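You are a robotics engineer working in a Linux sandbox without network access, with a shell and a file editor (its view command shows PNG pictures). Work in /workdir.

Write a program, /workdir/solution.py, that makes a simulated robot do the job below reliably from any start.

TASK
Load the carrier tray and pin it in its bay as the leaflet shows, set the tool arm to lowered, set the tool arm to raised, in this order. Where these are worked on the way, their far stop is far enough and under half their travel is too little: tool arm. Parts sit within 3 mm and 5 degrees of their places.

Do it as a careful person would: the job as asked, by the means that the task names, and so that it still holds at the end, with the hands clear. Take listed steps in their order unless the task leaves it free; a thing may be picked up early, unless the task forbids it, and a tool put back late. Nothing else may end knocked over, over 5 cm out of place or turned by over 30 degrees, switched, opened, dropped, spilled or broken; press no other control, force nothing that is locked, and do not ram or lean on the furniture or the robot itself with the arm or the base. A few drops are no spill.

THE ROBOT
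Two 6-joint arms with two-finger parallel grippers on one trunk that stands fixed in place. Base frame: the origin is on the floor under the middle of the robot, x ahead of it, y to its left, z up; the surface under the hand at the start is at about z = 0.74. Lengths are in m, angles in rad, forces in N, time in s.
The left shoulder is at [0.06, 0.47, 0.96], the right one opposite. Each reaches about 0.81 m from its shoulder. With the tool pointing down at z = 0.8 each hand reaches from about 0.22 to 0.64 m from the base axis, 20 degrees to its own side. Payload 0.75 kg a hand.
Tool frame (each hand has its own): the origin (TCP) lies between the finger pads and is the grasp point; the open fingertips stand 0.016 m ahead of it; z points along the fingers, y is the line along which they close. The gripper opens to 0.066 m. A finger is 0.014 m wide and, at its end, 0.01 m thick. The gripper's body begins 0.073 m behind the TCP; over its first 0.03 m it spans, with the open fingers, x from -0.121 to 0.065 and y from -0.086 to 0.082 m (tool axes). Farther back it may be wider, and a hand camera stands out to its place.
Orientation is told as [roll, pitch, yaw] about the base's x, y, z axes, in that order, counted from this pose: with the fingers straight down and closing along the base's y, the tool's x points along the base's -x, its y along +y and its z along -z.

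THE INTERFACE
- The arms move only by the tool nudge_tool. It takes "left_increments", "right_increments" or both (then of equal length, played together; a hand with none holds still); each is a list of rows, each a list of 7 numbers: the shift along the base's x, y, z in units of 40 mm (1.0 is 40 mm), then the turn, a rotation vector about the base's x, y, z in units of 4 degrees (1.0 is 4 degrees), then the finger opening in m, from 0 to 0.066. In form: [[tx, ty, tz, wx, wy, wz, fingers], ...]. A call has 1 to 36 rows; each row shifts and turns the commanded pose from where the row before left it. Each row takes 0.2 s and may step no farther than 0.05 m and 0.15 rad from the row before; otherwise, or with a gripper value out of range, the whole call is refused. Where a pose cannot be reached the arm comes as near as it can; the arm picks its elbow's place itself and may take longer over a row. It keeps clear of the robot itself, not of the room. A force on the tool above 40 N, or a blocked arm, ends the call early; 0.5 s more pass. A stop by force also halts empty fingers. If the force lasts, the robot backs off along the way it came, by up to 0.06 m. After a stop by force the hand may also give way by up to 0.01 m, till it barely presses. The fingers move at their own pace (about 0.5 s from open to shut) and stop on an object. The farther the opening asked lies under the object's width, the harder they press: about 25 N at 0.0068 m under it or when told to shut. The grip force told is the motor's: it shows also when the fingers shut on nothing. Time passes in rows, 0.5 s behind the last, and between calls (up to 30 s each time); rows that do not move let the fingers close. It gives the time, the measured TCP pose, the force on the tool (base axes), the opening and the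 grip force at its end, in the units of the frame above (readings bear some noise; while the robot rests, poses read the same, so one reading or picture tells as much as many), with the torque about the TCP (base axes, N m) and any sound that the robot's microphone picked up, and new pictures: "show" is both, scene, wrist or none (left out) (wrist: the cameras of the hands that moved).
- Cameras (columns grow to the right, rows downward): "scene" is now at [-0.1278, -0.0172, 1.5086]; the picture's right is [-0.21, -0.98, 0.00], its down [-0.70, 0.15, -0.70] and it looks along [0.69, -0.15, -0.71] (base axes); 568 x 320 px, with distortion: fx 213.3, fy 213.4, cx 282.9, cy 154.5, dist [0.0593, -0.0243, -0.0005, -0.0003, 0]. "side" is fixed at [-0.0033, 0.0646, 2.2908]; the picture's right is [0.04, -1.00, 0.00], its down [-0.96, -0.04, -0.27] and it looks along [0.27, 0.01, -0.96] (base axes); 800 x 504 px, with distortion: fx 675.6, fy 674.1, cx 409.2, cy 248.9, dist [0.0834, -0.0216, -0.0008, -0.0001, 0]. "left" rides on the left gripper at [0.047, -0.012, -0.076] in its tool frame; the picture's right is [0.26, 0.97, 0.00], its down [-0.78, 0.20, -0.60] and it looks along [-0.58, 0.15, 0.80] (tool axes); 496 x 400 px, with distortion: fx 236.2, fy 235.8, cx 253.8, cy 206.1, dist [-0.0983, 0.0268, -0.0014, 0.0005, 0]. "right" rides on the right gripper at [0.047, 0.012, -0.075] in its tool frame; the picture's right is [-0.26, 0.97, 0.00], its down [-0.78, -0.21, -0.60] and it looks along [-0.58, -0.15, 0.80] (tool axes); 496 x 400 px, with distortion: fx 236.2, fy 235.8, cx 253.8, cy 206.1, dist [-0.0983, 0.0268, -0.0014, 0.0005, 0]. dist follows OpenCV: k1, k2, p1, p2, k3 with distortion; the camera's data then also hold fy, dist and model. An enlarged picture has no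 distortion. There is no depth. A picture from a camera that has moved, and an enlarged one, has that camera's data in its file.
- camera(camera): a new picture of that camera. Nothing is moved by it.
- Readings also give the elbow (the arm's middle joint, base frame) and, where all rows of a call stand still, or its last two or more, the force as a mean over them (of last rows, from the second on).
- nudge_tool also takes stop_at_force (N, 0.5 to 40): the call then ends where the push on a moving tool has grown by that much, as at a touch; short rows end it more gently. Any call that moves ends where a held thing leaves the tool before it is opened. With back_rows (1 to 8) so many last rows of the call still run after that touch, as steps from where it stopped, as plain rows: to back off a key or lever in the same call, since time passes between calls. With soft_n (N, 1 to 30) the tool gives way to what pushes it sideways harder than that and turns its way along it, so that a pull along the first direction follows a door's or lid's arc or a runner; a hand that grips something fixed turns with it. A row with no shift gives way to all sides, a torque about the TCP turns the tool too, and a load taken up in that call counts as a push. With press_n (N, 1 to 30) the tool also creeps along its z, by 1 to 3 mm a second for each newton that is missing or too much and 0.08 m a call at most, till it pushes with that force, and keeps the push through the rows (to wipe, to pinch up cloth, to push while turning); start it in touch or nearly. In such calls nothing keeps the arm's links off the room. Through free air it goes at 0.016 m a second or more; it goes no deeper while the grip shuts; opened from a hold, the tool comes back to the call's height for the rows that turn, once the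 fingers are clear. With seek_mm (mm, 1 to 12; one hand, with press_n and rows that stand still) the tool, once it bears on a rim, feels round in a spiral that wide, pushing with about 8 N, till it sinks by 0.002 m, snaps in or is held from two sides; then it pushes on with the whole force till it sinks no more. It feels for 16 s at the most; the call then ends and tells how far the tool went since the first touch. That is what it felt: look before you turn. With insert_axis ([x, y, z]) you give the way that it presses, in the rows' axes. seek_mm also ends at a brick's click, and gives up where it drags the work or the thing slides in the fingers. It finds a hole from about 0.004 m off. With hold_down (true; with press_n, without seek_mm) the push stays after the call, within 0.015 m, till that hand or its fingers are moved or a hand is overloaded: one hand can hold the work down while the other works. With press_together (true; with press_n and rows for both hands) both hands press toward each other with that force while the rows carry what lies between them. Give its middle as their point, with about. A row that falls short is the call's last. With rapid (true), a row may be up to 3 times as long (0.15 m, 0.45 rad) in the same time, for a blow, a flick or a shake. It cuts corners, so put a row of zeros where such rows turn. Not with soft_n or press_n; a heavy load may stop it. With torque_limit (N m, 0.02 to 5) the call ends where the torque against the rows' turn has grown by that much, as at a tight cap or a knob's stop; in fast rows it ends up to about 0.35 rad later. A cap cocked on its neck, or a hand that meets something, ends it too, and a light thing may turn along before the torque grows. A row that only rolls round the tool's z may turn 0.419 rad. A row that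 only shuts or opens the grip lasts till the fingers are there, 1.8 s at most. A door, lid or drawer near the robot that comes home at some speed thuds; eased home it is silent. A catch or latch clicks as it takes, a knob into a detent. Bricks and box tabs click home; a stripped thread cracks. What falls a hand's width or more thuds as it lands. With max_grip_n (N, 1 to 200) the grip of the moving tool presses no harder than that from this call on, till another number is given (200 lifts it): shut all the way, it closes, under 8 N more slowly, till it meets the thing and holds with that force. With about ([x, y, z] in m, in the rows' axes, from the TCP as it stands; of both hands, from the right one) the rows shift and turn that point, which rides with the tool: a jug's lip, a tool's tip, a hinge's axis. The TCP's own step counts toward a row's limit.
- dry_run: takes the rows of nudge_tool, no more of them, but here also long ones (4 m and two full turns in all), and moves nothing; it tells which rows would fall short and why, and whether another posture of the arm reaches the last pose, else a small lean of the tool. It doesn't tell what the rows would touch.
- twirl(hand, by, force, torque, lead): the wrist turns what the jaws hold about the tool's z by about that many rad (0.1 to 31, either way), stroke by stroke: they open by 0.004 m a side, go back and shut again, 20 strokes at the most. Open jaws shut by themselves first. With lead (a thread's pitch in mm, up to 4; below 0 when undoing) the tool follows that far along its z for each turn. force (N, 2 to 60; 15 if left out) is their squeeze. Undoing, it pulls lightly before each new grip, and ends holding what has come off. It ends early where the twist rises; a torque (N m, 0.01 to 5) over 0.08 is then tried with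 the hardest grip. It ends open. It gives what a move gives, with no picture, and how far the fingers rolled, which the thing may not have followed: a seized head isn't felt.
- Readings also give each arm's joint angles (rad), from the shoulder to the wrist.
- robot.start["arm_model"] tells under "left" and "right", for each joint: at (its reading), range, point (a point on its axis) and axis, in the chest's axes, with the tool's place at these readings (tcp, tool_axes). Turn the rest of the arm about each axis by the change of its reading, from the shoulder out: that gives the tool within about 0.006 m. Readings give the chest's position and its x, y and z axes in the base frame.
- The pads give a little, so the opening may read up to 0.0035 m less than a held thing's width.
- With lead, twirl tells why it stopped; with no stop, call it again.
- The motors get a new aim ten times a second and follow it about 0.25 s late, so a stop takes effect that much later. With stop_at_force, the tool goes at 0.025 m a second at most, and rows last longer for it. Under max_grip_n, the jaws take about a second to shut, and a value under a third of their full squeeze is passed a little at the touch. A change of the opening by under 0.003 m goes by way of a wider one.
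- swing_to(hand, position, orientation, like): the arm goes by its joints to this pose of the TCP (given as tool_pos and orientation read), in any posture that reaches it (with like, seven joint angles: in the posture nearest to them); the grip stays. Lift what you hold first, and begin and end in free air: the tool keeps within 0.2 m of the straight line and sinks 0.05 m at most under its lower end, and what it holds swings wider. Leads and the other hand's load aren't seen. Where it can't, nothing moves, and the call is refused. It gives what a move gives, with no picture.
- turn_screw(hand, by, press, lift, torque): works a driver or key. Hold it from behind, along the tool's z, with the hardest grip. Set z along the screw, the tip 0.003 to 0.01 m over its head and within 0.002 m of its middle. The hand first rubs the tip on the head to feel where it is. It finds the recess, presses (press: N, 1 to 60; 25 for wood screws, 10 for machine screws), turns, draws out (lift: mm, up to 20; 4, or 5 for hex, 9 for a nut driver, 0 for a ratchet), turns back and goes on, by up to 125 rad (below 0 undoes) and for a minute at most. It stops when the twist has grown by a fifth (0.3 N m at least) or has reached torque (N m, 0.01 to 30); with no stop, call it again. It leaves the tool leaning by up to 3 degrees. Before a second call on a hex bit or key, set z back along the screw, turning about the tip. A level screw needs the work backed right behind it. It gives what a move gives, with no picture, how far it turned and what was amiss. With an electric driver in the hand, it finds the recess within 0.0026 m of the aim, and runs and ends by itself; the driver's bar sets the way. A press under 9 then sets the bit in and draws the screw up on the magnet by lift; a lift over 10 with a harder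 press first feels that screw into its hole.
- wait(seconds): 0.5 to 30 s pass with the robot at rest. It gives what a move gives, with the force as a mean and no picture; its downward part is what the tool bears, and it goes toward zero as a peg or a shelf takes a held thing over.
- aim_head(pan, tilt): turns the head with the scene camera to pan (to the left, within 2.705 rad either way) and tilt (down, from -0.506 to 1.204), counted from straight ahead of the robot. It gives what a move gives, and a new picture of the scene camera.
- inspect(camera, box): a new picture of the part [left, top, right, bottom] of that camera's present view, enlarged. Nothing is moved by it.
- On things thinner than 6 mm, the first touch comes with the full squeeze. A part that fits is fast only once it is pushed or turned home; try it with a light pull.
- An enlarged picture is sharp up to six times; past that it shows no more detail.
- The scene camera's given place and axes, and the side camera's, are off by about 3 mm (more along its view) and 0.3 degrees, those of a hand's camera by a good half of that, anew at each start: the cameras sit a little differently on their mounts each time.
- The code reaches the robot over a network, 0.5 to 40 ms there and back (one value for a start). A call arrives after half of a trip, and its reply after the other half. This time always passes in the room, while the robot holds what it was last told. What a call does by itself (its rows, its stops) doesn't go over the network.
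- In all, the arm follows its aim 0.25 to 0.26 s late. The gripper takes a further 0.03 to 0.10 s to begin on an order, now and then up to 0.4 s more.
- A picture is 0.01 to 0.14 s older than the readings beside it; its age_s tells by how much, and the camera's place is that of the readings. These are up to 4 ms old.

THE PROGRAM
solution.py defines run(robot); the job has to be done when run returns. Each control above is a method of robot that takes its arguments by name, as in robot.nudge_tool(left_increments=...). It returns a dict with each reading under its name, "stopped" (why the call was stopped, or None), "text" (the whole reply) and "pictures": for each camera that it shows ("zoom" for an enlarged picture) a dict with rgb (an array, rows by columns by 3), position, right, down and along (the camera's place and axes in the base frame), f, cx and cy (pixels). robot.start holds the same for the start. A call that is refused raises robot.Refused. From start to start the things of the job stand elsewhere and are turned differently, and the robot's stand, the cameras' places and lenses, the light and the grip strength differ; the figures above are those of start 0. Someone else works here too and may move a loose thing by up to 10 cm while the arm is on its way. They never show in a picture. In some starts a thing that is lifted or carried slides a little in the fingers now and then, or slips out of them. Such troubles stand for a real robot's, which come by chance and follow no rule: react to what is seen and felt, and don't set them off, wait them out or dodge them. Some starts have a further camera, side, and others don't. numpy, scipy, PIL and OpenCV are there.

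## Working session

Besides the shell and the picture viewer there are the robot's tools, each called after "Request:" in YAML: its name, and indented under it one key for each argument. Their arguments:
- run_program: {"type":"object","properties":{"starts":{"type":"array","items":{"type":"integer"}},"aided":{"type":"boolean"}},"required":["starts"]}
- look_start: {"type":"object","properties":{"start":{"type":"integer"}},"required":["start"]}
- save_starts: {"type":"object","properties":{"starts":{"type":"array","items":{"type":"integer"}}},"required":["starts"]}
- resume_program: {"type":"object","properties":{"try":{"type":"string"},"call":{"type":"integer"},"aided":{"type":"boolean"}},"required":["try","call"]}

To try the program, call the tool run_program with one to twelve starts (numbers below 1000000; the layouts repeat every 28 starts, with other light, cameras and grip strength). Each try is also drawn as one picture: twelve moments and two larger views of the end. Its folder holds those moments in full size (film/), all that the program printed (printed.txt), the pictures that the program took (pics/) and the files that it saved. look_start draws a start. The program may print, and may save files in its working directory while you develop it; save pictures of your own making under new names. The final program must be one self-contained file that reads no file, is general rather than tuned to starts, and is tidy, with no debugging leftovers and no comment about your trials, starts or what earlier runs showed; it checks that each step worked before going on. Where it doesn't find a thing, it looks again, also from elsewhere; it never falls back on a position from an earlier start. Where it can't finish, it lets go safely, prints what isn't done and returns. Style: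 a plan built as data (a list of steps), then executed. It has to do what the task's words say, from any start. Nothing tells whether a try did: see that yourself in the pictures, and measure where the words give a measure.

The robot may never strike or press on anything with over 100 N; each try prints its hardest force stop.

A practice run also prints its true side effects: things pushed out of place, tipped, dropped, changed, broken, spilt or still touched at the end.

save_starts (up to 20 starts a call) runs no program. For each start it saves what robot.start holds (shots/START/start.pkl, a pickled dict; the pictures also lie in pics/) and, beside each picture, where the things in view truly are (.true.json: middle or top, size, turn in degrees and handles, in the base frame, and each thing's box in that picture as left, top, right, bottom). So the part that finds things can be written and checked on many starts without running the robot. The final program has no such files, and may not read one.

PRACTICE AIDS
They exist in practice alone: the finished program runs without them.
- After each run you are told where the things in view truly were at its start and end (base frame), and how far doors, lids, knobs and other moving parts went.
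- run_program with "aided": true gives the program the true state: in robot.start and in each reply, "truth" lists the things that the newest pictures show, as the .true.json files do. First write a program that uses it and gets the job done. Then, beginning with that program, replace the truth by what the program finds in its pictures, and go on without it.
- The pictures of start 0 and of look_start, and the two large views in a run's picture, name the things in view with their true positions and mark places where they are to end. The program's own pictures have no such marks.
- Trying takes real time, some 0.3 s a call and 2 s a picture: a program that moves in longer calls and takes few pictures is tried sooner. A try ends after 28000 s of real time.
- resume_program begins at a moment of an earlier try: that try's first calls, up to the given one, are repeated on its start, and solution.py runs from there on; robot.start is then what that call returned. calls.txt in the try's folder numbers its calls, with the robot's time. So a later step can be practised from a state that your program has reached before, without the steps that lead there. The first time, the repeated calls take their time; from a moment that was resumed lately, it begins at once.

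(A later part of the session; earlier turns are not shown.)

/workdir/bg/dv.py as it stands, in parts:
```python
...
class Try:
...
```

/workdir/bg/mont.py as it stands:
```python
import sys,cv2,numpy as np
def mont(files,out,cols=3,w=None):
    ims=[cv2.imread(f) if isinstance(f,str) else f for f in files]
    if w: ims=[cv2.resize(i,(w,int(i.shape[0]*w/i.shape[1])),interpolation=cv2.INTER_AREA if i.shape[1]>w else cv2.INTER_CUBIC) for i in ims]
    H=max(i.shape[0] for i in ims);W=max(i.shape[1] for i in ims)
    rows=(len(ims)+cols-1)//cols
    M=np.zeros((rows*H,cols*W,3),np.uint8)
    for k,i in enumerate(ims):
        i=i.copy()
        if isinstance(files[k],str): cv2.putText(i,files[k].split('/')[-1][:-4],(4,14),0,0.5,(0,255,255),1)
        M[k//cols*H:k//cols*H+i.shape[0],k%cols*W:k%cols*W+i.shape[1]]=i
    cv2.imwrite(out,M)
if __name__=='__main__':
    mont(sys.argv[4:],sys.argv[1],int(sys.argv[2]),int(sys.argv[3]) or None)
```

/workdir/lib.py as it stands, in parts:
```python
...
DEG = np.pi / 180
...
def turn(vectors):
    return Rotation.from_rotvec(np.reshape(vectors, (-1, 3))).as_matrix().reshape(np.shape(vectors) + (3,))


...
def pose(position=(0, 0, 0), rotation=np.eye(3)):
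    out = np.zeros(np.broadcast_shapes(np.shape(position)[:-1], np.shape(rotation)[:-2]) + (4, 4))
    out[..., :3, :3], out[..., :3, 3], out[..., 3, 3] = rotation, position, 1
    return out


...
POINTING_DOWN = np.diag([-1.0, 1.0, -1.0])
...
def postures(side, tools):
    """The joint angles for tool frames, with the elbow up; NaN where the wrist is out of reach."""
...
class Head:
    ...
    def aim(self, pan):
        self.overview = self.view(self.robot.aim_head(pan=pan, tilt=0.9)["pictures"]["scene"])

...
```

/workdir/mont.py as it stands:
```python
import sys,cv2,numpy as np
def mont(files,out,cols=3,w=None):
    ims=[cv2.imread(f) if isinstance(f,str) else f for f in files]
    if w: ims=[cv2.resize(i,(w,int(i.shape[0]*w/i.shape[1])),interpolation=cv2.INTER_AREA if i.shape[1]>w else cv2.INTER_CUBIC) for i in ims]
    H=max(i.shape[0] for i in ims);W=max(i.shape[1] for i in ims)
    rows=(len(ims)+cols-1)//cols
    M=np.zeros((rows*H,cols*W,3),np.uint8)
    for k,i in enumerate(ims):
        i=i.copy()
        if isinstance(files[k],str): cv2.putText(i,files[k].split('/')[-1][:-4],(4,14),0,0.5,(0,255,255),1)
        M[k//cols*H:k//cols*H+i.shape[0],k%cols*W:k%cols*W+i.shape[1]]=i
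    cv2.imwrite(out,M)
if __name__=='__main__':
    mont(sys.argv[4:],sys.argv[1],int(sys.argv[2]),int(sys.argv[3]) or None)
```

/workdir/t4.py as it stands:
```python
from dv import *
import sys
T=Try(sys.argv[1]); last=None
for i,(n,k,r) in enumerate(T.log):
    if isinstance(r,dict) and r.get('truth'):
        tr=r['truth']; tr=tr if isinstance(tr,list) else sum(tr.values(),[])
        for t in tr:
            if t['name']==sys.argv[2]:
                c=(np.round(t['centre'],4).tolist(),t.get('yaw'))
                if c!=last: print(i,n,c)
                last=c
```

Request:
run_program:
  starts: [181,170,178,177,187,190,172,173]
  aided: true

```text
start 181: the program ran to its end; ended at 908 s after 349 calls; force stops 0; side effects: none; picture: runs/030_start181/film.png
truly, at the start (base frame, m): carrier tray middle [0.421, 0.426, 0.758], turned -174.0 degrees; sample coil middle [0.345, 0.146, 0.783], turned 4.0 degrees; sample coil middle [0.374, 0.007, 0.783], turned -121.0 degrees; sample coil middle [0.535, 0.033, 0.783], turned 39.0 degrees; sample coil middle [0.418, 0.109, 0.783], turned 56.0 degrees; sample coil middle [0.508, -0.155, 0.773], turned -104.0 degrees; sample coil middle [0.544, -0.268, 0.773], turned 114.0 degrees; index pin middle [0.384, 0.275, 0.76], turned 153.0 degrees; tool arm middle [0.555, 0.029, 0.981], slid to 0.0 (shut 0.0, open 0.08); fourth feeler middle [0.533, 0.091, 0.913], slid to -0.0 (shut 0.0, open 0.007); fifth feeler middle [0.533, 0.03, 0.913], slid to -0.0 (shut 0.0, open 0.007); sixth feeler middle [0.533, -0.031, 0.913], slid to -0.0 (shut 0.0, open 0.007)
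truly, at the end (base frame, m): carrier tray middle [0.498, 0.05, 0.768], turned -90.0 degrees; sample coil middle [0.577, 0.111, 0.795], turned -90.0 degrees; sample coil middle [0.578, 0.051, 0.795], turned -90.0 degrees; sample coil middle [0.577, -0.011, 0.795], turned -90.0 degrees; sample coil middle [0.534, 0.112, 0.795], turned -90.0 degrees; sample coil middle [0.533, 0.051, 0.795], turned -90.0 degrees; sample coil middle [0.533, -0.01, 0.795], turned -90.0 degrees; index pin middle [0.413, 0.05, 0.761], turned -27.0 degrees; tool arm middle [0.555, 0.029, 0.981], slid to -0.0 (shut 0.0, open 0.08)
truly, parts that move: tool arm slides from 0 (shut) to 80 (open) mm: 0 at the start, 0 to 80 on the way, -0 at the end; fourth feeler slides from 0 (shut) to 7 (open) mm: -0 at the start, -0 to 3.2 on the way, -0 at the end; fifth feeler slides from 0 (shut) to 7 (open) mm: -0 at the start, -0 to 3.2 on the way, -0 at the end; sixth feeler slides from 0 (shut) to 7 (open) mm: -0 at the start, -0 to 3.2 on the way, -0 at the end; first feeler slides from 0 (shut) to 7 (open) mm: -0 at the start, -0 to 3.2 on the way, -0 at the end; third feeler slides from 0 (shut) to 7 (open) mm: -0 at the start, -0 to -0 on the way, -0 at the end; second feeler slides from 0 (shut) to 7 (open) mm: -0 at the start, -0 to 3.2 on the way, -0 at the end
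calls 350 real 1009 cpu 214

start 170: the program ran to its end; ended at 1503 s after 484 calls; force stops 0; side effects: none; picture: runs/030_start170/film.png
truly, at the start (base frame, m): carrier tray middle [0.494, 0.253, 0.758], turned 122.0 degrees; sample coil middle [0.559, -0.384, 0.773], turned 86.0 degrees; sample coil middle [0.558, -0.249, 0.773], turned 121.0 degrees; sample coil middle [0.323, -0.22, 0.773], turned -45.0 degrees; sample coil middle [0.494, -0.042, 0.783], turned 88.0 degrees; sample coil middle [0.441, -0.203, 0.747], turned 120.0 degrees; sample coil middle [0.579, -0.071, 0.783], turned -35.0 degrees; index pin middle [0.279, 0.002, 0.76], turned 44.0 degrees; tool arm middle [0.555, -0.071, 0.981], slid to 0.0 (shut 0.0, open 0.08); fourth feeler middle [0.533, -0.008, 0.913], slid to -0.0 (shut 0.0, open 0.007)
truly, at the end (base frame, m): carrier tray middle [0.49, 0.255, 0.758], turned 122.0 degrees; sample coil middle [0.456, 0.162, 0.785], turned 122.0 degrees; sample coil middle [0.429, 0.288, 0.785], turned 122.0 degrees; sample coil middle [0.391, 0.265, 0.785], turned 122.0 degrees; sample coil middle [0.494, 0.185, 0.785], turned 122.0 degrees; sample coil middle [0.462, 0.236, 0.785], turned 122.0 degrees; sample coil middle [0.424, 0.213, 0.785], turned 122.0 degrees; index pin middle [0.178, 0.097, 0.056], turned 147.0 degrees; tool arm middle [0.555, -0.071, 0.981], slid to 0.0 (shut 0.0, open 0.08)
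truly, parts that move: tool arm slides from 0 (shut) to 80 (open) mm: 0 at the start, 0 to 0 on the way, 0 at the end; fourth feeler slides from 0 (shut) to 7 (open) mm: -0 at the start, -0 to -0 on the way, -0 at the end; first feeler slides from 0 (shut) to 7 (open) mm: -0 at the start, -0 to -0 on the way, -0 at the end; fifth feeler slides from 0 (shut) to 7 (open) mm: -0 at the start, -0 to -0 on the way, -0 at the end; sixth feeler slides from 0 (shut) to 7 (open) mm: -0 at the start, -0 to -0 on the way, -0 at the end; third feeler slides from 0 (shut) to 7 (open) mm: -0 at the start, -0 to -0 on the way, -0 at the end; second feeler slides from 0 (shut) to 7 (open) mm: -0 at the start, -0 to -0 on the way, -0 at the end
load coil 6: the fingers didn't close on the red coil
clear the tray's way: the fingers didn't close on the pin
find all parts: a pin isn't in sight
find all parts: a pin isn't in sight
DEV STOP a pin isn't in sight
calls 485 real 1501 cpu 434

start 178: the program ran to its end; ended at 1011 s after 379 calls; force stops 0; side effects: none; picture: runs/030_start178/film.png
truly, at the start (base frame, m): carrier tray middle [0.417, 0.353, 0.758], turned 168.0 degrees; sample coil middle [0.328, 0.029, 0.783], turned -168.0 degrees; sample coil middle [0.551, -0.264, 0.773], turned -120.0 degrees; sample coil middle [0.495, 0.058, 0.783], turned -77.0 degrees; sample coil middle [0.401, 0.016, 0.783], turned -10.0 degrees; sample coil middle [0.414, -0.113, 0.747], turned 122.0 degrees; sample coil middle [0.385, -0.339, 0.773], turned 80.0 degrees; index pin middle [0.33, 0.2, 0.76], turned 27.0 degrees; tool arm middle [0.555, 0.029, 0.981], slid to 0.0 (shut 0.0, open 0.08); fourth feeler middle [0.533, 0.091, 0.913], slid to -0.0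 (shut 0.0, open 0.007); fifth feeler middle [0.533, 0.03, 0.913], slid to -0.0 (shut 0.0, open 0.007); sixth feeler middle [0.533, -0.031, 0.913], slid to -0.0 (shut 0.0, open 0.007)
truly, at the end (base frame, m): carrier tray middle [0.498, 0.05, 0.768], turned -90.0 degrees; sample coil middle [0.577, 0.11, 0.795], turned -91.0 degrees; sample coil middle [0.533, -0.012, 0.795], turned -90.0 degrees; sample coil middle [0.534, 0.11, 0.795], turned -91.0 degrees; sample coil middle [0.577, -0.011, 0.795], turned -90.0 degrees; sample coil middle [0.534, 0.05, 0.795], turned -90.0 degrees; sample coil middle [0.577, 0.05, 0.795], turned -90.0 degrees; index pin middle [0.413, 0.05, 0.761], turned -34.0 degrees; tool arm middle [0.555, 0.029, 0.981], slid to 0.0 (shut 0.0, open 0.08)
truly, parts that move: tool arm slides from 0 (shut) to 80 (open) mm: 0 at the start, 0 to 80 on the way, 0 at the end; fourth feeler slides from 0 (shut) to 7 (open) mm: -0 at the start, -0 to 3.2 on the way, -0 at the end; fifth feeler slides from 0 (shut) to 7 (open) mm: -0 at the start, -0 to 3.2 on the way, -0 at the end; sixth feeler slides from 0 (shut) to 7 (open) mm: -0 at the start, -0 to 3.2 on the way, -0 at the end; first feeler slides from 0 (shut) to 7 (open) mm: -0 at the start, -0 to 3.2 on the way, -0 at the end; second feeler slides from 0 (shut) to 7 (open) mm: -0 at the start, -0 to 3.2 on the way, -0 at the end; third feeler slides from 0 (shut) to 7 (open) mm: -0 at the start, -0 to -0 on the way, -0 at the end
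calls 380 real 1095 cpu 237

start 177: the program ran to its end; ended at 1132 s after 435 calls; force stops 0; side effects: none; picture: runs/030_start177/film.png
truly, at the start (base frame, m): carrier tray middle [0.511, 0.467, 0.758], turned -174.0 degrees; sample coil middle [0.329, -0.356, 0.773], turned 64.0 degrees; sample coil middle [0.512, 0.003, 0.783], turned 9.0 degrees; sample coil middle [0.283, -0.227, 0.773], turned 76.0 degrees; sample coil middle [0.325, -0.112, 0.773], turned 39.0 degrees; sample coil middle [0.581, -0.166, 0.773], turned 161.0 degrees; sample coil middle [0.457, -0.102, 0.773], turned 146.0 degrees; index pin middle [0.605, 0.266, 0.75], turned -18.0 degrees; tool arm middle [0.555, 0.029, 0.981], slid to 0.0 (shut 0.0, open 0.08); fourth feeler middle [0.533, 0.092, 0.913], slid to -0.0 (shut 0.0, open 0.007); fifth feeler middle [0.533, 0.031, 0.913], slid to -0.0 (shut 0.0, open 0.007)
truly, at the end (base frame, m): carrier tray middle [0.499, 0.05, 0.768], turned -90.0 degrees; sample coil middle [0.578, 0.111, 0.795], turned -90.0 degrees; sample coil middle [0.577, 0.05, 0.795], turned -90.0 degrees; sample coil middle [0.534, 0.112, 0.795], turned -90.0 degrees; sample coil middle [0.577, -0.01, 0.795], turned -90.0 degrees; sample coil middle [0.533, 0.049, 0.795], turned -90.0 degrees; sample coil middle [0.533, -0.011, 0.795], turned -90.0 degrees; index pin middle [0.413, 0.05, 0.761], turned 144.0 degrees; tool arm middle [0.555, 0.029, 0.981], slid to 0.0 (shut 0.0, open 0.08)
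truly, parts that move: tool arm slides from 0 (shut) to 80 (open) mm: 0 at the start, 0 to 80 on the way, 0 at the end; fourth feeler slides from 0 (shut) to 7 (open) mm: -0 at the start, -0 to 3.2 on the way, -0 at the end; fifth feeler slides from 0 (shut) to 7 (open) mm: -0 at the start, -0 to 3.2 on the way, -0 at the end; first feeler slides from 0 (shut) to 7 (open) mm: -0 at the start, -0 to 3.2 on the way, -0 at the end; third feeler slides from 0 (shut) to 7 (open) mm: -0 at the start, -0 to -0 on the way, -0 at the end; sixth feeler slides from 0 (shut) to 7 (open) mm: -0 at the start, -0 to 3.2 on the way, -0 at the end; second feeler slides from 0 (shut) to 7 (open) mm: -0 at the start, -0 to 3.2 on the way, -0 at the end
calls 436 real 1167 cpu 252

start 187: the program ran to its end; ended at 1029 s after 398 calls; force stops 0; side effects: none; picture: runs/030_start187/film.png
truly, at the start (base frame, m): carrier tray middle [0.425, 0.266, 0.758], turned 19.0 degrees; sample coil middle [0.52, -0.172, 0.773], turned 118.0 degrees; sample coil middle [0.461, -0.024, 0.783], turned 79.0 degrees; sample coil middle [0.264, -0.34, 0.773], turned 176.0 degrees; sample coil middle [0.415, 0.072, 0.783], turned -147.0 degrees; sample coil middle [0.247, -0.266, 0.773], turned -76.0 degrees; sample coil middle [0.238, -0.066, 0.773], turned 124.0 degrees; index pin middle [0.255, 0.244, 0.76], turned -82.0 degrees; tool arm middle [0.505, -0.021, 0.981], slid to 0.0 (shut 0.0, open 0.08); sixth feeler middle [0.483, -0.08, 0.913], slid to -0.0 (shut 0.0, open 0.007); fourth feeler middle [0.483, 0.042, 0.913], slid to -0.0 (shut 0.0, open 0.007)
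truly, at the end (base frame, m): carrier tray middle [0.448, 0.0, 0.768], turned -90.0 degrees; sample coil middle [0.528, 0.061, 0.795], turned -90.0 degrees; sample coil middle [0.527, 0.001, 0.795], turned -90.0 degrees; sample coil middle [0.527, -0.061, 0.795], turned -90.0 degrees; sample coil middle [0.484, 0.062, 0.795], turned -90.0 degrees; sample coil middle [0.483, 0.001, 0.795], turned -90.0 degrees; sample coil middle [0.483, -0.06, 0.795], turned -91.0 degrees; index pin middle [0.363, 0.0, 0.761], turned 99.0 degrees; tool arm middle [0.505, -0.021, 0.981], slid to -0.0 (shut 0.0, open 0.08)
truly, parts that move: tool arm slides from 0 (shut) to 80 (open) mm: 0 at the start, 0 to 80 on the way, -0 at the end; sixth feeler slides from 0 (shut) to 7 (open) mm: -0 at the start, -0 to 3.2 on the way, -0 at the end; fourth feeler slides from 0 (shut) to 7 (open) mm: -0 at the start, -0 to 3.2 on the way, -0 at the end; first feeler slides from 0 (shut) to 7 (open) mm: -0 at the start, -0 to 3.2 on the way, -0 at the end; second feeler slides from 0 (shut) to 7 (open) mm: -0 at the start, -0 to 3.2 on the way, -0 at the end; fifth feeler slides from 0 (shut) to 7 (open) mm: -0 at the start, -0 to 3.2 on the way, -0 at the end; third feeler slides from 0 (shut) to 7 (open) mm: -0 at the start, -0 to 3.2 on the way, -0 at the end
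calls 399 real 1064 cpu 218

start 190: the program ran to its end; ended at 1158 s after 431 calls; force stops 0; side effects: none; picture: runs/030_start190/film.png
truly, at the start (base frame, m): carrier tray middle [0.527, 0.31, 0.758], turned -45.0 degrees; sample coil middle [0.487, 0.024, 0.783], turned -28.0 degrees; sample coil middle [0.384, -0.304, 0.773], turned 154.0 degrees; sample coil middle [0.58, -0.105, 0.773], turned -84.0 degrees; sample coil middle [0.485, -0.339, 0.773], turned -22.0 degrees; sample coil middle [0.373, -0.067, 0.783], turned 39.0 degrees; sample coil middle [0.51, -0.13, 0.773], turned 29.0 degrees; index pin middle [0.279, 0.018, 0.76], turned 63.0 degrees; tool arm middle [0.555, 0.029, 0.981], slid to 0.0 (shut 0.0, open 0.08); fifth feeler middle [0.533, 0.03, 0.913], slid to -0.0 (shut 0.0, open 0.007); fourth feeler middle [0.533, 0.091, 0.913], slid to -0.0 (shut 0.0, open 0.007); sixth feeler middle [0.533, -0.031, 0.913], slid to -0.0 (shut 0.0, open 0.007)
truly, at the end (base frame, m): carrier tray middle [0.498, 0.05, 0.768], turned -90.0 degrees; sample coil middle [0.533, 0.05, 0.795], turned -90.0 degrees; sample coil middle [0.577, 0.05, 0.795], turned -90.0 degrees; sample coil middle [0.533, 0.112, 0.795], turned -89.0 degrees; sample coil middle [0.577, -0.012, 0.795], turned -90.0 degrees; sample coil middle [0.577, 0.111, 0.795], turned -89.0 degrees; sample coil middle [0.534, -0.011, 0.795], turned -90.0 degrees; index pin middle [0.413, 0.05, 0.761], turned -74.0 degrees; tool arm middle [0.555, 0.029, 0.981], slid to -0.0 (shut 0.0, open 0.08)
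truly, parts that move: tool arm slides from 0 (shut) to 80 (open) mm: 0 at the start, 0 to 80 on the way, -0 at the end; fifth feeler slides from 0 (shut) to 7 (open) mm: -0 at the start, -0 to 3.2 on the way, -0 at the end; fourth feeler slides from 0 (shut) to 7 (open) mm: -0 at the start, -0 to 3.2 on the way, -0 at the end; sixth feeler slides from 0 (shut) to 7 (open) mm: -0 at the start, -0 to 3.2 on the way, -0 at the end; first feeler slides from 0 (shut) to 7 (open) mm: -0 at the start, -0 to -0 on the way, -0 at the end; third feeler slides from 0 (shut) to 7 (open) mm: -0 at the start, -0 to 3.2 on the way, -0 at the end; second feeler slides from 0 (shut) to 7 (open) mm: -0 at the start, -0 to -0 on the way, -0 at the end
calls 432 real 1186 cpu 250

start 172: the program ran to its end; ended at 1001 s after 387 calls; force stops 0; side effects: none; picture: runs/030_start172/film.png
truly, at the start (base frame, m): carrier tray middle [0.457, 0.352, 0.758], turned -18.0 degrees; sample coil middle [0.614, -0.196, 0.773], turned -124.0 degrees; sample coil middle [0.315, -0.105, 0.773], turned 1.0 degrees; sample coil middle [0.362, 0.029, 0.783], turned -42.0 degrees; sample coil middle [0.464, 0.069, 0.783], turned -104.0 degrees; sample coil middle [0.527, -0.193, 0.773], turned 99.0 degrees; sample coil middle [0.434, -0.008, 0.783], turned -28.0 degrees; index pin middle [0.418, -0.082, 0.76], turned -125.0 degrees; tool arm middle [0.555, 0.029, 0.981], slid to 0.0 (shut 0.0, open 0.08); sixth feeler middle [0.533, -0.03, 0.913], slid to -0.0 (shut 0.0, open 0.007); fifth feeler middle [0.533, 0.031, 0.913], slid to -0.0 (shut 0.0, open 0.007); fourth feeler middle [0.533, 0.092, 0.913], slid to -0.0 (shut 0.0, open 0.007)
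truly, at the end (base frame, m): carrier tray middle [0.498, 0.05, 0.768], turned -89.0 degrees; sample coil middle [0.533, 0.049, 0.795], turned -89.0 degrees; sample coil middle [0.534, -0.011, 0.795], turned -90.0 degrees; sample coil middle [0.578, -0.011, 0.795], turned -90.0 degrees; sample coil middle [0.533, 0.111, 0.795], turned -89.0 degrees; sample coil middle [0.577, 0.112, 0.795], turned -90.0 degrees; sample coil middle [0.578, 0.051, 0.795], turned -89.0 degrees; index pin middle [0.413, 0.049, 0.761], turned 162.0 degrees; tool arm middle [0.555, 0.029, 0.981], slid to -0.0 (shut 0.0, open 0.08)
truly, parts that move: tool arm slides from 0 (shut) to 80 (open) mm: 0 at the start, 0 to 80 on the way, -0 at the end; sixth feeler slides from 0 (shut) to 7 (open) mm: -0 at the start, -0 to 3.2 on the way, -0 at the end; fifth feeler slides from 0 (shut) to 7 (open) mm: -0 at the start, -0 to 3.2 on the way, -0 at the end; fourth feeler slides from 0 (shut) to 7 (open) mm: -0 at the start, -0 to 3.2 on the way, -0 at the end; first feeler slides from 0 (shut) to 7 (open) mm: -0 at the start, -0 to -0 on the way, -0 at the end; third feeler slides from 0 (shut) to 7 (open) mm: -0 at the start, -0 to -0 on the way, -0 at the end; second feeler slides from 0 (shut) to 7 (open) mm: -0 at the start, -0 to -0 on the way, -0 at the end
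calls 388 real 1069 cpu 221

start 173: the program ran to its end; ended at 1020 s after 387 calls; force stops 0; side effects: none; picture: runs/030_start173/film.png
truly, at the start (base frame, m): carrier tray middle [0.454, 0.314, 0.758], turned -78.0 degrees; sample coil middle [0.49, -0.279, 0.773], turned 157.0 degrees; sample coil middle [0.344, -0.146, 0.773], turned -116.0 degrees; sample coil middle [0.43, 0.045, 0.783], turned -168.0 degrees; sample coil middle [0.333, 0.02, 0.783], turned -173.0 degrees; sample coil middle [0.412, -0.051, 0.783], turned 123.0 degrees; sample coil middle [0.46, -0.176, 0.773], turned -43.0 degrees; index pin middle [0.387, 0.163, 0.76], turned 41.0 degrees; tool arm middle [0.505, -0.021, 0.981], slid to 0.0 (shut 0.0, open 0.08); fourth feeler middle [0.483, 0.041, 0.913], slid to -0.0 (shut 0.0, open 0.007); fifth feeler middle [0.483, -0.02, 0.913], slid to -0.0 (shut 0.0, open 0.007)
truly, at the end (base frame, m): carrier tray middle [0.448, 0.0, 0.768], turned -90.0 degrees; sample coil middle [0.527, 0.062, 0.795], turned -90.0 degrees; sample coil middle [0.483, -0.06, 0.795], turned -90.0 degrees; sample coil middle [0.482, 0.061, 0.795], turned -90.0 degrees; sample coil middle [0.527, -0.061, 0.795], turned -90.0 degrees; sample coil middle [0.483, -0.001, 0.795], turned -90.0 degrees; sample coil middle [0.527, 0.001, 0.795], turned -90.0 degrees; index pin middle [0.363, 0.0, 0.761], turned -167.0 degrees; tool arm middle [0.505, -0.021, 0.981], slid to 0.0 (shut 0.0, open 0.08)
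truly, parts that move: tool arm slides from 0 (shut) to 80 (open) mm: 0 at the start, 0 to 80 on the way, 0 at the end; fourth feeler slides from 0 (shut) to 7 (open) mm: -0 at the start, -0 to 3.2 on the way, -0 at the end; fifth feeler slides from 0 (shut) to 7 (open) mm: -0 at the start, -0 to 3.2 on the way, -0 at the end; sixth feeler slides from 0 (shut) to 7 (open) mm: -0 at the start, -0 to 3.2 on the way, -0 at the end; second feeler slides from 0 (shut) to 7 (open) mm: -0 at the start, -0 to 3.2 on the way, -0 at the end; first feeler slides from 0 (shut) to 7 (open) mm: -0 at the start, -0 to 3.2 on the way, -0 at the end; third feeler slides from 0 (shut) to 7 (open) mm: -0 at the start, -0 to 3.2 on the way, -0 at the end
calls 388 real 1089 cpu 230
```

```bash
cd /workdir; grep -n "TROUBLE\|STOPPED\|ROOM" runs/030*/dev.txt | cut -c1-200; grep -A24 "STEP clear the tray" runs/030_start170/dev.txt | cut -c1-330; python3 t4.py 030_start170 "index pin"; grep -n "pin" runs/030_start170/dev.txt | grep -o "^[0-9]*:\[[0-9]* \|('pin[^)]*)" | paste - - | uniq -f1 | head -30
```

```text
runs/030_start170/dev.txt:264:[304 968s] TROUBLE the fingers didn't close on the red coil
runs/030_start170/dev.txt:326:[369 1126s] TROUBLE the fingers didn't close on the pin
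runs/030_start170/dev.txt:342:[409 1264s] TROUBLE a pin isn't in sight
runs/030_start170/dev.txt:358:[448 1391s] TROUBLE a pin isn't in sight
runs/030_start170/dev.txt:374:[485 1501s] TROUBLE a pin isn't in sight
runs/030_start178/dev.txt:296:[338 1014s]     ROOM True [ 1.9 50.3]
runs/030_start178/dev.txt:302:[342 1024s]     ROOM True [ 1.8 50.3]
runs/030_start190/dev.txt:334:[387 1107s]     ROOM True [ 1.5 49.4]
runs/030_start190/dev.txt:337:[390 1115s]     ROOM True [ 1.1 49. ]
runs/030_start190/dev.txt:341:[392 1119s]     ROOM True [ 1.3 49.2]
runs/030_start190/dev.txt:347:[396 1126s]     ROOM True [ 1.4 49.4]
[355 1102s] STEP clear the tray's way 6
[355 1104s]   hop pin right relay 3.9 from [280.5 0.3 738.9|0.3 0.1 1.3] to [306.8 -252.8 740.0|0.0 0.0 30.0] lean 30 w 0.02 gc 0.2
[359 1115s]   parts [('blu', 0.77, 'cs', [488, 189, 780], 1), ('bla', 0.88, 'cs', [424, 292, 781], 1), ('red', 0.77, 'cs', [451, 166, 780], 1), ('bla', 0.86, 'cs', [419, 217, 780], 1), ('blu', 0.73, 'cs', [386, 269, 780], 1), ('red', 0.81, 'cs', [456, 241, 780], 1), ('pin', 0.86, 'c', [279, 1, 764], 0)]
[360 1116s]     go miss [-19.   -5.1   2.3] [-1.9 -0.1 -3.9] F [0.9 0.3 2.7]
[361 1117s]     measure pin 0.79 0.96 moved [0.9 -0.6 1.4|0.6 -0.3 -0.4]
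[362 1118s] SOUND ['heard: thud']
[362 1118s]     go miss [-14.5 -11.8   2. ] [-2.2  0.3 -3.1] F [1.6 1.2 2.3]
[363 1120s]     approach miss [ -9.8 -12.    1.5] joints [  6.1 -49.5  90.4  -4.3 -35.7  43.7]
[364 1121s]     approach miss [ -9.6 -13.5   0.5] joints [  0.5 -42.3  84.3   2.3 -21.1  22.7]
[365 1123s]     approach miss [ -9.3 -13.2  -3.4] joints [ -0.6 -26.6  69.7   2.9 -11.5   5.7]
[366 1123s]   grip 0.0 gap 0.0
[368 1125s]   grip 0.036 gap 36.0
[369 1126s]     go miss [ 5.9  0.5 19.6] [-1.5 -1.6 -3. ] F [-1.2  0.2 -5.8]
[369 1126s] TROUBLE the fingers didn't close on the pin
[369 1126s] STEP survey the bench 6
[372 1133s]   tray [443.2 222.7 740.0|0.0 0.0 121.9] in bay [-276.0 -115.2 0.0|-0.0 -0.0 -147.9]
[380 1169s]   parts [('bla', 0.88, 'cs', [426, 293, 782], 0), ('bla', 0.86, 'cs', [420, 218, 782], 0), ('red', 0.81, 'cs', [458, 241, 782], 0), ('blu', 0.77, 'cs', [490, 189, 782], 0), ('red', 0.77, 'cs', [452, 166, 782], 0), ('blu', 0.73, 'cs', [388, 269, 782], 0)]
[381 1171s]   depth 3.7
[381 1171s] STEP find all parts 3
[384 1180s]   parts [('bla', 0.88, 'cs', [426, 293, 782], 0), ('bla', 0.86, 'cs', [420, 218, 782], 0), ('red', 0.81, 'cs', [458, 241, 782], 0), ('blu', 0.77, 'cs', [490, 189, 782], 0), ('red', 0.77, 'cs', [452, 166, 782], 0), ('blu', 0.73, 'cs', [388, 269, 782], 0)]
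[386 1186s]   parts [('bla', 0.88, 'cs', [426, 293, 782], 0), ('bla', 0.86, 'cs', [420, 218, 782], 0), ('red', 0.81, 'cs', [458, 241, 782], 0), ('blu', 0.77, 'cs', [490, 189, 782], 0), ('red', 0.77, 'cs', [452, 166, 782], 0), ('blu', 0.73, 'cs', [388, 269, 782], 0)]
[389 1196s]   parts [('bla', 0.88, 'cs', [426, 293, 782], 0), ('bla', 0.86, 'cs', [420, 218, 782], 0), ('red', 0.81, 'cs', [458, 241, 782], 0), ('blu', 0.77, 'cs', [490, 189, 782], 0), ('red', 0.77, 'cs', [452, 166, 782], 0), ('blu', 0.73, 'cs', [388, 269, 782], 0)]
[391 1204s]   parts [('bla', 0.88, 'cs', [426, 293, 782], 0), ('bla', 0.86, 'cs', [420, 218, 782], 0), ('red', 0.81, 'cs', [458, 241, 782], 0), ('blu', 0.77, 'cs', [490, 189, 782], 0), ('red', 0.77, 'cs', [452, 166, 782], 0), ('blu', 0.73, 'cs', [388, 269, 782], 0)]
[394 1216s]   parts [('bla', 0.88, 'cs', [426, 293, 782], 0), ('bla', 0.86, 'cs', [420, 218, 782], 0), ('red', 0.81, 'cs', [458, 241, 782], 0), ('blu', 0.77, 'cs', [490, 189, 782], 0), ('red', 0.77, 'cs', [452, 166, 782], 0), ('blu', 0.73, 'cs', [388, 269, 782], 0)]
[397 1223s]   parts [('bla', 0.88, 'cs', [426, 293, 782], 0), ('bla', 0.86, 'cs', [420, 218, 782], 0), ('red', 0.81, 'cs', [458, 241, 782], 0), ('blu', 0.77, 'cs', [490, 189, 782], 0), ('red', 0.77, 'cs', [452, 166, 782], 0), ('blu', 0.73, 'cs', [388, 269, 782], 0)]
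0 start ([0.279, 0.002, 0.76], 44.0)
361 nudge_tool ([0.157, 0.073, 0.067], 158.0)
362 nudge_tool ([0.178, 0.097, 0.056], 147.0)
29:[60 	('pin', 0.77, '', [281, 0, 765], 0)
314:[355 	315:[359 
('pin', 0.86, 'c', [279, 1, 764], 0)	317:[361 
326:[369 	342:[409 
358:[448 	374:[485 
```

```bash
cd /workdir; cat > t64.py <<'E'
from dv import *
import sys
np.set_printoptions(precision=3,suppress=True,linewidth=220)
T=Try(sys.argv[1]); hand=sys.argv[3]; side=1 if hand=='left' else -1; aim=None
for i,(n,k,r) in enumerate(T.log):
    if n=='swing_to' and k['hand']==hand: aim=pose(k['position'],Rotation.from_euler('xyz',k['orientation']).as_matrix()@POINTING_DOWN)
    if n=='nudge_tool' and f'{hand}_increments' in k:
        for row in k[f'{hand}_increments']:
            row=np.array(row); aim=pose(aim[:3,3]+row[:3]*.04,turn(row[3:6]*4*DEG)@aim[:3,:3])
        if i in eval(sys.argv[2]):
            q=np.delete(r[f'{hand}_joint angles'],2); a=postures(side,aim)
            print(i,len(k[f'{hand}_increments']),'aim',aim[:3,3],'tool',np.array(r[f'{hand}_tool_pos']),'q',q,'q-aim',(q-a)*1e3,r['stopped'],[x for x in r if x not in T.log[1][2]])
E
timeout 100 python3 t64.py 030_start170 "range(270,370)" right; sed -n 250,266p runs/030_start170/dev.txt | cut -c1-200
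```

```text
272 29 aim [ 0.405 -0.206  0.821] tool [ 0.406 -0.209  0.816] q [0.614 0.387 1.936 0.127 0.593 0.028] q-aim [ -8.024   9.801   0.595   3.092  -1.13  -11.62 ] None ["right joints allow a turn about the tool's z of"]
274 7 aim [ 0.412 -0.201  0.795] tool [ 0.409 -0.206  0.788] q [ 0.593  0.443  1.991  0.293  0.417 -0.134] q-aim [-7.596 10.17   5.001  1.677  5.715 -8.3  ] None ["right joints allow a turn about the tool's z of"]
276 9 aim [ 0.414 -0.195  0.771] tool [ 0.413 -0.2    0.764] q [ 0.595  0.511  1.993  0.424  0.323 -0.25 ] q-aim [-5.992 10.795  2.722 -2.954  3.497 -2.399] None ["right joints allow a turn about the tool's z of"]
277 8 aim [ 0.414 -0.196  0.77 ] tool [ 0.41  -0.2    0.765] q [ 0.597  0.508  2.     0.431  0.325 -0.257] q-aim [-3.872  8.363  7.213  2.68   6.128 -5.994] None ["right joints allow a turn about the tool's z of"]
278 7 aim [ 0.415 -0.196  0.77 ] tool [ 0.412 -0.202  0.763] q [ 0.592  0.515  1.993  0.428  0.326 -0.257] q-aim [-7.728 13.75   1.245  0.856  8.777 -6.438] None ["right joints allow a turn about the tool's z of"]
279 3 aim [ 0.415 -0.196  0.77 ] tool [ 0.413 -0.201  0.763] q [ 0.593  0.515  1.991  0.421  0.326 -0.25 ] q-aim [-6.728 13.75  -0.755 -6.144  8.777  0.562] None ['left_mean force', 'right_mean force', "right joints allow a turn about the tool's z of"]
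280 6 aim [ 0.418 -0.195  0.804] tool [ 0.411 -0.201  0.782] q [ 0.593  0.464  1.99   0.365  0.382 -0.19 ] q-aim [-1.884 47.94   1.935  0.876 -0.278 -8.741] None ["right joints allow a turn about the tool's z of"]
282 36 aim [ 0.371 -0.025  0.912] tool [ 0.372 -0.029  0.902] q [ 0.995  0.674  1.089 -0.112  1.323  0.942] q-aim [ -7.776  11.278  13.73    7.645  -5.11  -14.404] None ["right joints allow a turn about the tool's z of"]
283 11 aim [0.389 0.031 0.799] tool [0.385 0.027 0.787] q [ 1.042  1.031  0.805 -0.159  1.229  1.103] q-aim [ 2.084 18.87   0.741 -0.045  7.657 -4.038] None ["right joints allow a turn about the tool's z of"]
285 5 aim [0.383 0.035 0.787] tool [0.385 0.031 0.779] q [ 1.044  1.045  0.808 -0.155  1.197  1.103] q-aim [-7.035 14.151 -1.429  4.588  2.533 -5.749] None ["right joints allow a turn about the tool's z of"]
286 7 aim [0.388 0.031 0.786] tool [0.385 0.027 0.778] q [ 1.04   1.042  0.819 -0.155  1.203  1.096] q-aim [ -0.904   9.862   8.408   6.526   5.241 -12.406] None ["right joints allow a turn about the tool's z of"]
287 7 aim [0.388 0.032 0.785] tool [0.385 0.029 0.777] q [ 1.044  1.047  0.81  -0.159  1.201  1.103] q-aim [ 1.213 11.41   4.059  4.004  3.291 -8.909] None ["right joints allow a turn about the tool's z of"]
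288 5 aim [0.386 0.033 0.778] tool [0.386 0.03  0.775] q [ 1.044  1.052  0.806 -0.164  1.192  1.114] q-aim [-2.428  4.429 -1.739  0.019  9.084 -0.639] None ["right joints allow a turn about the tool's z of"]
289 2 aim [0.388 0.037 0.796] tool [0.386 0.031 0.775] q [ 1.045  1.052  0.808 -0.166  1.187  1.117] q-aim [-2.749 32.415  6.033  1.156 -5.05  -4.544] None ["right joints allow a turn about the tool's z of"]
290 9 aim [0.388 0.037 0.796] tool [0.386 0.031 0.775] q [ 1.045  1.052  0.806 -0.166  1.189  1.117] q-aim [-2.749 32.415  4.033  1.156 -3.05  -4.544] None ['left_mean force', 'right_mean force', "right joints allow a turn about the tool's z of"]
291 9 aim [0.376 0.039 0.863] tool [0.377 0.031 0.829] q [ 1.059  0.955  0.817 -0.164  1.279  1.119] q-aim [-8.354 58.952 -1.059  1.217 -1.263 -5.907] None ["right joints allow a turn about the tool's z of"]
292 35 aim [0.342 0.036 0.815] tool [0.344 0.032 0.826] q [ 1.269  0.815  1.255 -0.817  0.993 -1.431] q-aim [ -6.615 -25.039   7.52   12.815  15.845 -28.176] None ['right hand out of reach, approached as far as the arm can', "right joints allow a turn about the tool's z of"]
294 8 aim [0.363 0.034 0.785] tool [0.344 0.03  0.824] q [ 1.271  0.82   1.253 -0.819  1.004 -1.428] q-aim [  31.891 -105.293   58.291   39.225   54.042  -34.69 ] None ['right hand out of reach, approached as far as the arm can', "right joints allow a turn about the tool's z of"]
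296 16 aim [0.392 0.033 0.761] tool [0.368 0.028 0.799] q [ 1.225  0.885  1.218 -0.84   0.953 -1.419] q-aim [  37.099 -115.617   88.442   32.178   50.887  -20.312] None ["right joints allow a turn about the tool's z of"]
297 14 aim [0.398 0.034 0.757] tool [0.376 0.029 0.795] q [ 1.211  0.901  1.201 -0.841  0.935 -1.417] q-aim [  34.122 -115.712   87.942   35.12    46.17   -17.349] None ["right joints allow a turn about the tool's z of"]
298 12 aim [0.401 0.036 0.756] tool [0.378 0.032 0.795] q [ 1.211  0.908  1.194 -0.853  0.929 -1.412] q-aim [  37.199 -119.212   97.442   26.551   43.907  -10.027] None ["right joints allow a turn about the tool's z of"]
299 12 aim [0.404 0.038 0.755] tool [0.381 0.036 0.798] q [ 1.206  0.915  1.169 -0.843  0.93  -1.426] q-aim [  35.45  -122.712   88.942   33.181   44.54   -18.955] None ["right joints allow a turn about the tool's z of"]
300 3 aim [0.404 0.038 0.755] tool [0.381 0.036 0.795] q [ 1.206  0.918  1.168 -0.843  0.93  -1.426] q-aim [  35.45  -119.712   87.942   33.181   44.54   -18.955] None ['left_mean force', 'right_mean force', "right joints allow a turn about the tool's z of"]
301 2 aim [0.396 0.045 0.797] tool [0.375 0.039 0.81 ] q [ 1.218  0.897  1.155 -0.824  0.963 -1.445] q-aim [ 30.57  -50.42   39.565  39.276  59.001 -38.224] None ["right joints allow a turn about the tool's z of"]
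302 9 aim [0.396 0.045 0.797] tool [0.375 0.04  0.812] q [ 1.218  0.895  1.152 -0.82   0.969 -1.449] q-aim [ 30.57  -52.42   36.565  43.276  65.001 -42.224] None ['left_mean force', 'right_mean force', "right joints allow a turn about the tool's z of"]
303 9 aim [0.344 0.048 0.869] tool [0.325 0.046 0.887] q [ 1.314  0.737  1.19  -0.773  1.107 -1.463] q-aim [ 34.143 -33.505  -7.216  34.16   76.071 -45.432] None ["right joints allow a turn about the tool's z of"]
304 36 aim [ 0.241 -0.599  1.12 ] tool [ 0.222 -0.597  1.165] q [-0.632 -0.419  1.628 -0.037  1.969 -0.578] q-aim [ -34.328  -13.689 -146.534  -13.595  155.631  -40.431] None ["right joints allow a turn about the tool's z of"]
305 6 aim [ 0.229 -0.648  1.1  ] tool [ 0.21  -0.647  1.147] q [-0.838 -0.356  1.641 -0.037  1.894 -0.782] q-aim [ -45.028  -14.485 -148.884  -13.898  160.852  -49.222] None ["right joints allow a turn about the tool's z of"]
311 7 aim [ 0.227 -0.633  1.116] tool [ 0.209 -0.637  1.157] q [-0.831 -0.412  1.648 -0.014  1.874 -0.773] q-aim [ -63.275   15.935 -158.384   -7.398  157.352  -58.902] None ["right joints allow a turn about the tool's z of"]
314 7 aim [ 0.23  -0.629  1.115] tool [ 0.212 -0.632  1.157] q [-0.82  -0.428  1.663  0.002  1.861 -0.764] q-aim [ -68.775   14.057 -155.52     0.911  160.852  -60.819] None ["right joints allow a turn about the tool's z of"]
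356 36 aim [ 0.339 -0.006  0.862] tool [ 0.319 -0.01   0.901] q [ 0.881  0.663  1.183  0.497  1.33  -1.744] q-aim [ 25.525 -98.772  41.379 -15.885  49.964  69.213] None ["right joints allow a turn about the tool's z of"]
357 5 aim [ 0.303 -0.01   0.783] tool [ 0.286 -0.013  0.826] q [ 0.925  0.747  1.304  0.532  1.213 -1.854] q-aim [  24.364 -116.486   67.661  -10.757   31.702   55.447] None ["right joints allow a turn about the tool's z of"]
359 9 aim [ 0.294 -0.008  0.758] tool [ 0.276 -0.011  0.801] q [ 0.942  0.78   1.337  0.552  1.155 -1.874] q-aim [  26.78  -129.813   94.04    -3.384   13.068   49.555] None ["right joints allow a turn about the tool's z of"]
361 13 aim [ 0.288 -0.009  0.734] tool [ 0.269 -0.012  0.778] q [ 0.949  0.81   1.368  0.572  1.1   -1.913] q-aim [  26.777 -136.239  103.216   -5.813   14.713   44.818] None ["right joints allow a turn about the tool's z of", 'heard']
362 15 aim [ 0.291 -0.01   0.733] tool [ 0.273 -0.013  0.777] q [ 0.942  0.82   1.349  0.569  1.115 -1.922] q-aim [  27.625 -136.739  100.716   -9.353   13.213   52.318] None ["right joints allow a turn about the tool's z of"]
363 13 aim [ 0.292 -0.01   0.732] tool [ 0.274 -0.014  0.776] q [ 0.937  0.827  1.342  0.576  1.129 -1.943] q-aim [  25.966 -140.239  110.216   -4.713   10.713   47.818] None ["right joints allow a turn about the tool's z of"]
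364 12 aim [ 0.293 -0.009  0.731] tool [ 0.274 -0.014  0.773] q [ 0.935  0.845  1.328  0.576  1.138 -1.96 ] q-aim [  24.268 -132.739  112.716   -3.428    8.092   43.282] None ["right joints allow a turn about the tool's z of"]
365 3 aim [ 0.293 -0.009  0.731] tool [ 0.273 -0.014  0.772] q [ 0.937  0.845  1.328  0.574  1.138 -1.955] q-aim [  26.268 -132.739  112.716   -5.428    8.092   48.282] None ['left_mean force', 'right_mean force', "right joints allow a turn about the tool's z of"]
366 2 aim [ 0.294 -0.011  0.749] tool [ 0.27  -0.019  0.772] q [ 0.937  0.831  1.351  0.565  1.138 -1.92 ] q-aim [ 25.13  -90.304  96.888   2.323  14.254  38.523] None ["right joints allow a turn about the tool's z of"]
367 9 aim [ 0.294 -0.011  0.749] tool [ 0.27  -0.019  0.773] q [ 0.937  0.831  1.349  0.564  1.143 -1.922] q-aim [ 25.13  -90.304  94.888   1.323  19.254  36.523] None ['left_mean force', 'right_mean force', "right joints allow a turn about the tool's z of"]
368 9 aim [ 0.326 -0.022  0.821] tool [ 0.301 -0.03   0.84 ] q [ 0.888  0.723  1.292  0.494  1.279 -1.812] q-aim [ 28.27  -75.281  76.214  -7.17   28.249  52.695] None ["right joints allow a turn about the tool's z of"]
369 36 aim [ 0.23  -0.642  1.122] tool [ 0.214 -0.646  1.161] q [-0.841 -0.354  1.59  -0.014  1.913 -0.805] q-aim [ -60.54    20.125 -152.191   -3.086  150.763  -69.037] None ["right joints allow a turn about the tool's z of"]
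[291 927s]   grip 0.022 gap 22.0
[292 929s]     go miss [ 0.6 -0.1 -0.4] [-0.1 -0.  -0.2] F [ 6.2 10.2 -4.1]
[292 929s] STEP load coil 6 6
[292 944s]   hop red coil right relay 9.4 from [441.6 8.6 753.8|-65.6 -65.6 71.6] to [387.7 -13.1 750.0|-0.0 -0.0 -120.0] lean 45 w 0.0065 gc 2.42
[294 958s]   parts [('pin', 0.77, '', [281, 0, 765], 0), ('blu', 0.77, 'cs', [493, 191, 782], 0), ('bla', 0.88, 'cs', [428, 294, 782], 0), ('red', 0.77, 'cs', [455, 167, 782], 0), ('bla', 0.86, 'cs', 
[295 959s]     go miss [-18.7  -1.3  37.9] [0.1 0.3 0.4] F [ -2.8 -11.3   2.7]
[296 960s]     measure red coil 0.84 1.0 moved [0.1 -0.5 -0.0|0.5 0.0 -0.2]
[297 962s]     go miss [-12.1  -3.   33.6] [ 0.5 -0.4 -0. ] F [-3.7 -9.6  3.1]
[298 963s]     approach miss [-4.2 -1.8 29.3] joints [  5.6 -79.3  53.2   6.2   6.8   4.2]
[299 964s]     approach miss [-2.5  1.4 29.1] joints [  5.9 -72.1  44.5  -6.1  -0.7   9.2]
[300 965s]     approach miss [ 0.8  5.7 31.8] joints [  1.5 -65.1  19.2   3.9   0.   -4.8]
[301 966s]   grip 0.0 gap 0.2
[303 967s]   grip 0.022 gap 21.9
[304 968s]     go miss [-14.7   7.1  33.2] [ 0.8 -0.3 -0.3] F [ 4.1 12.8 -3.7]
[304 968s] TROUBLE the fingers didn't close on the red coil
[304 968s] STEP survey the bench 6
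[308 976s]   tray [444.0 222.5 740.0|0.0 0.0 121.9] in bay [-275.9 -114.5 0.0|-0.0 -0.0 -147.9]
```

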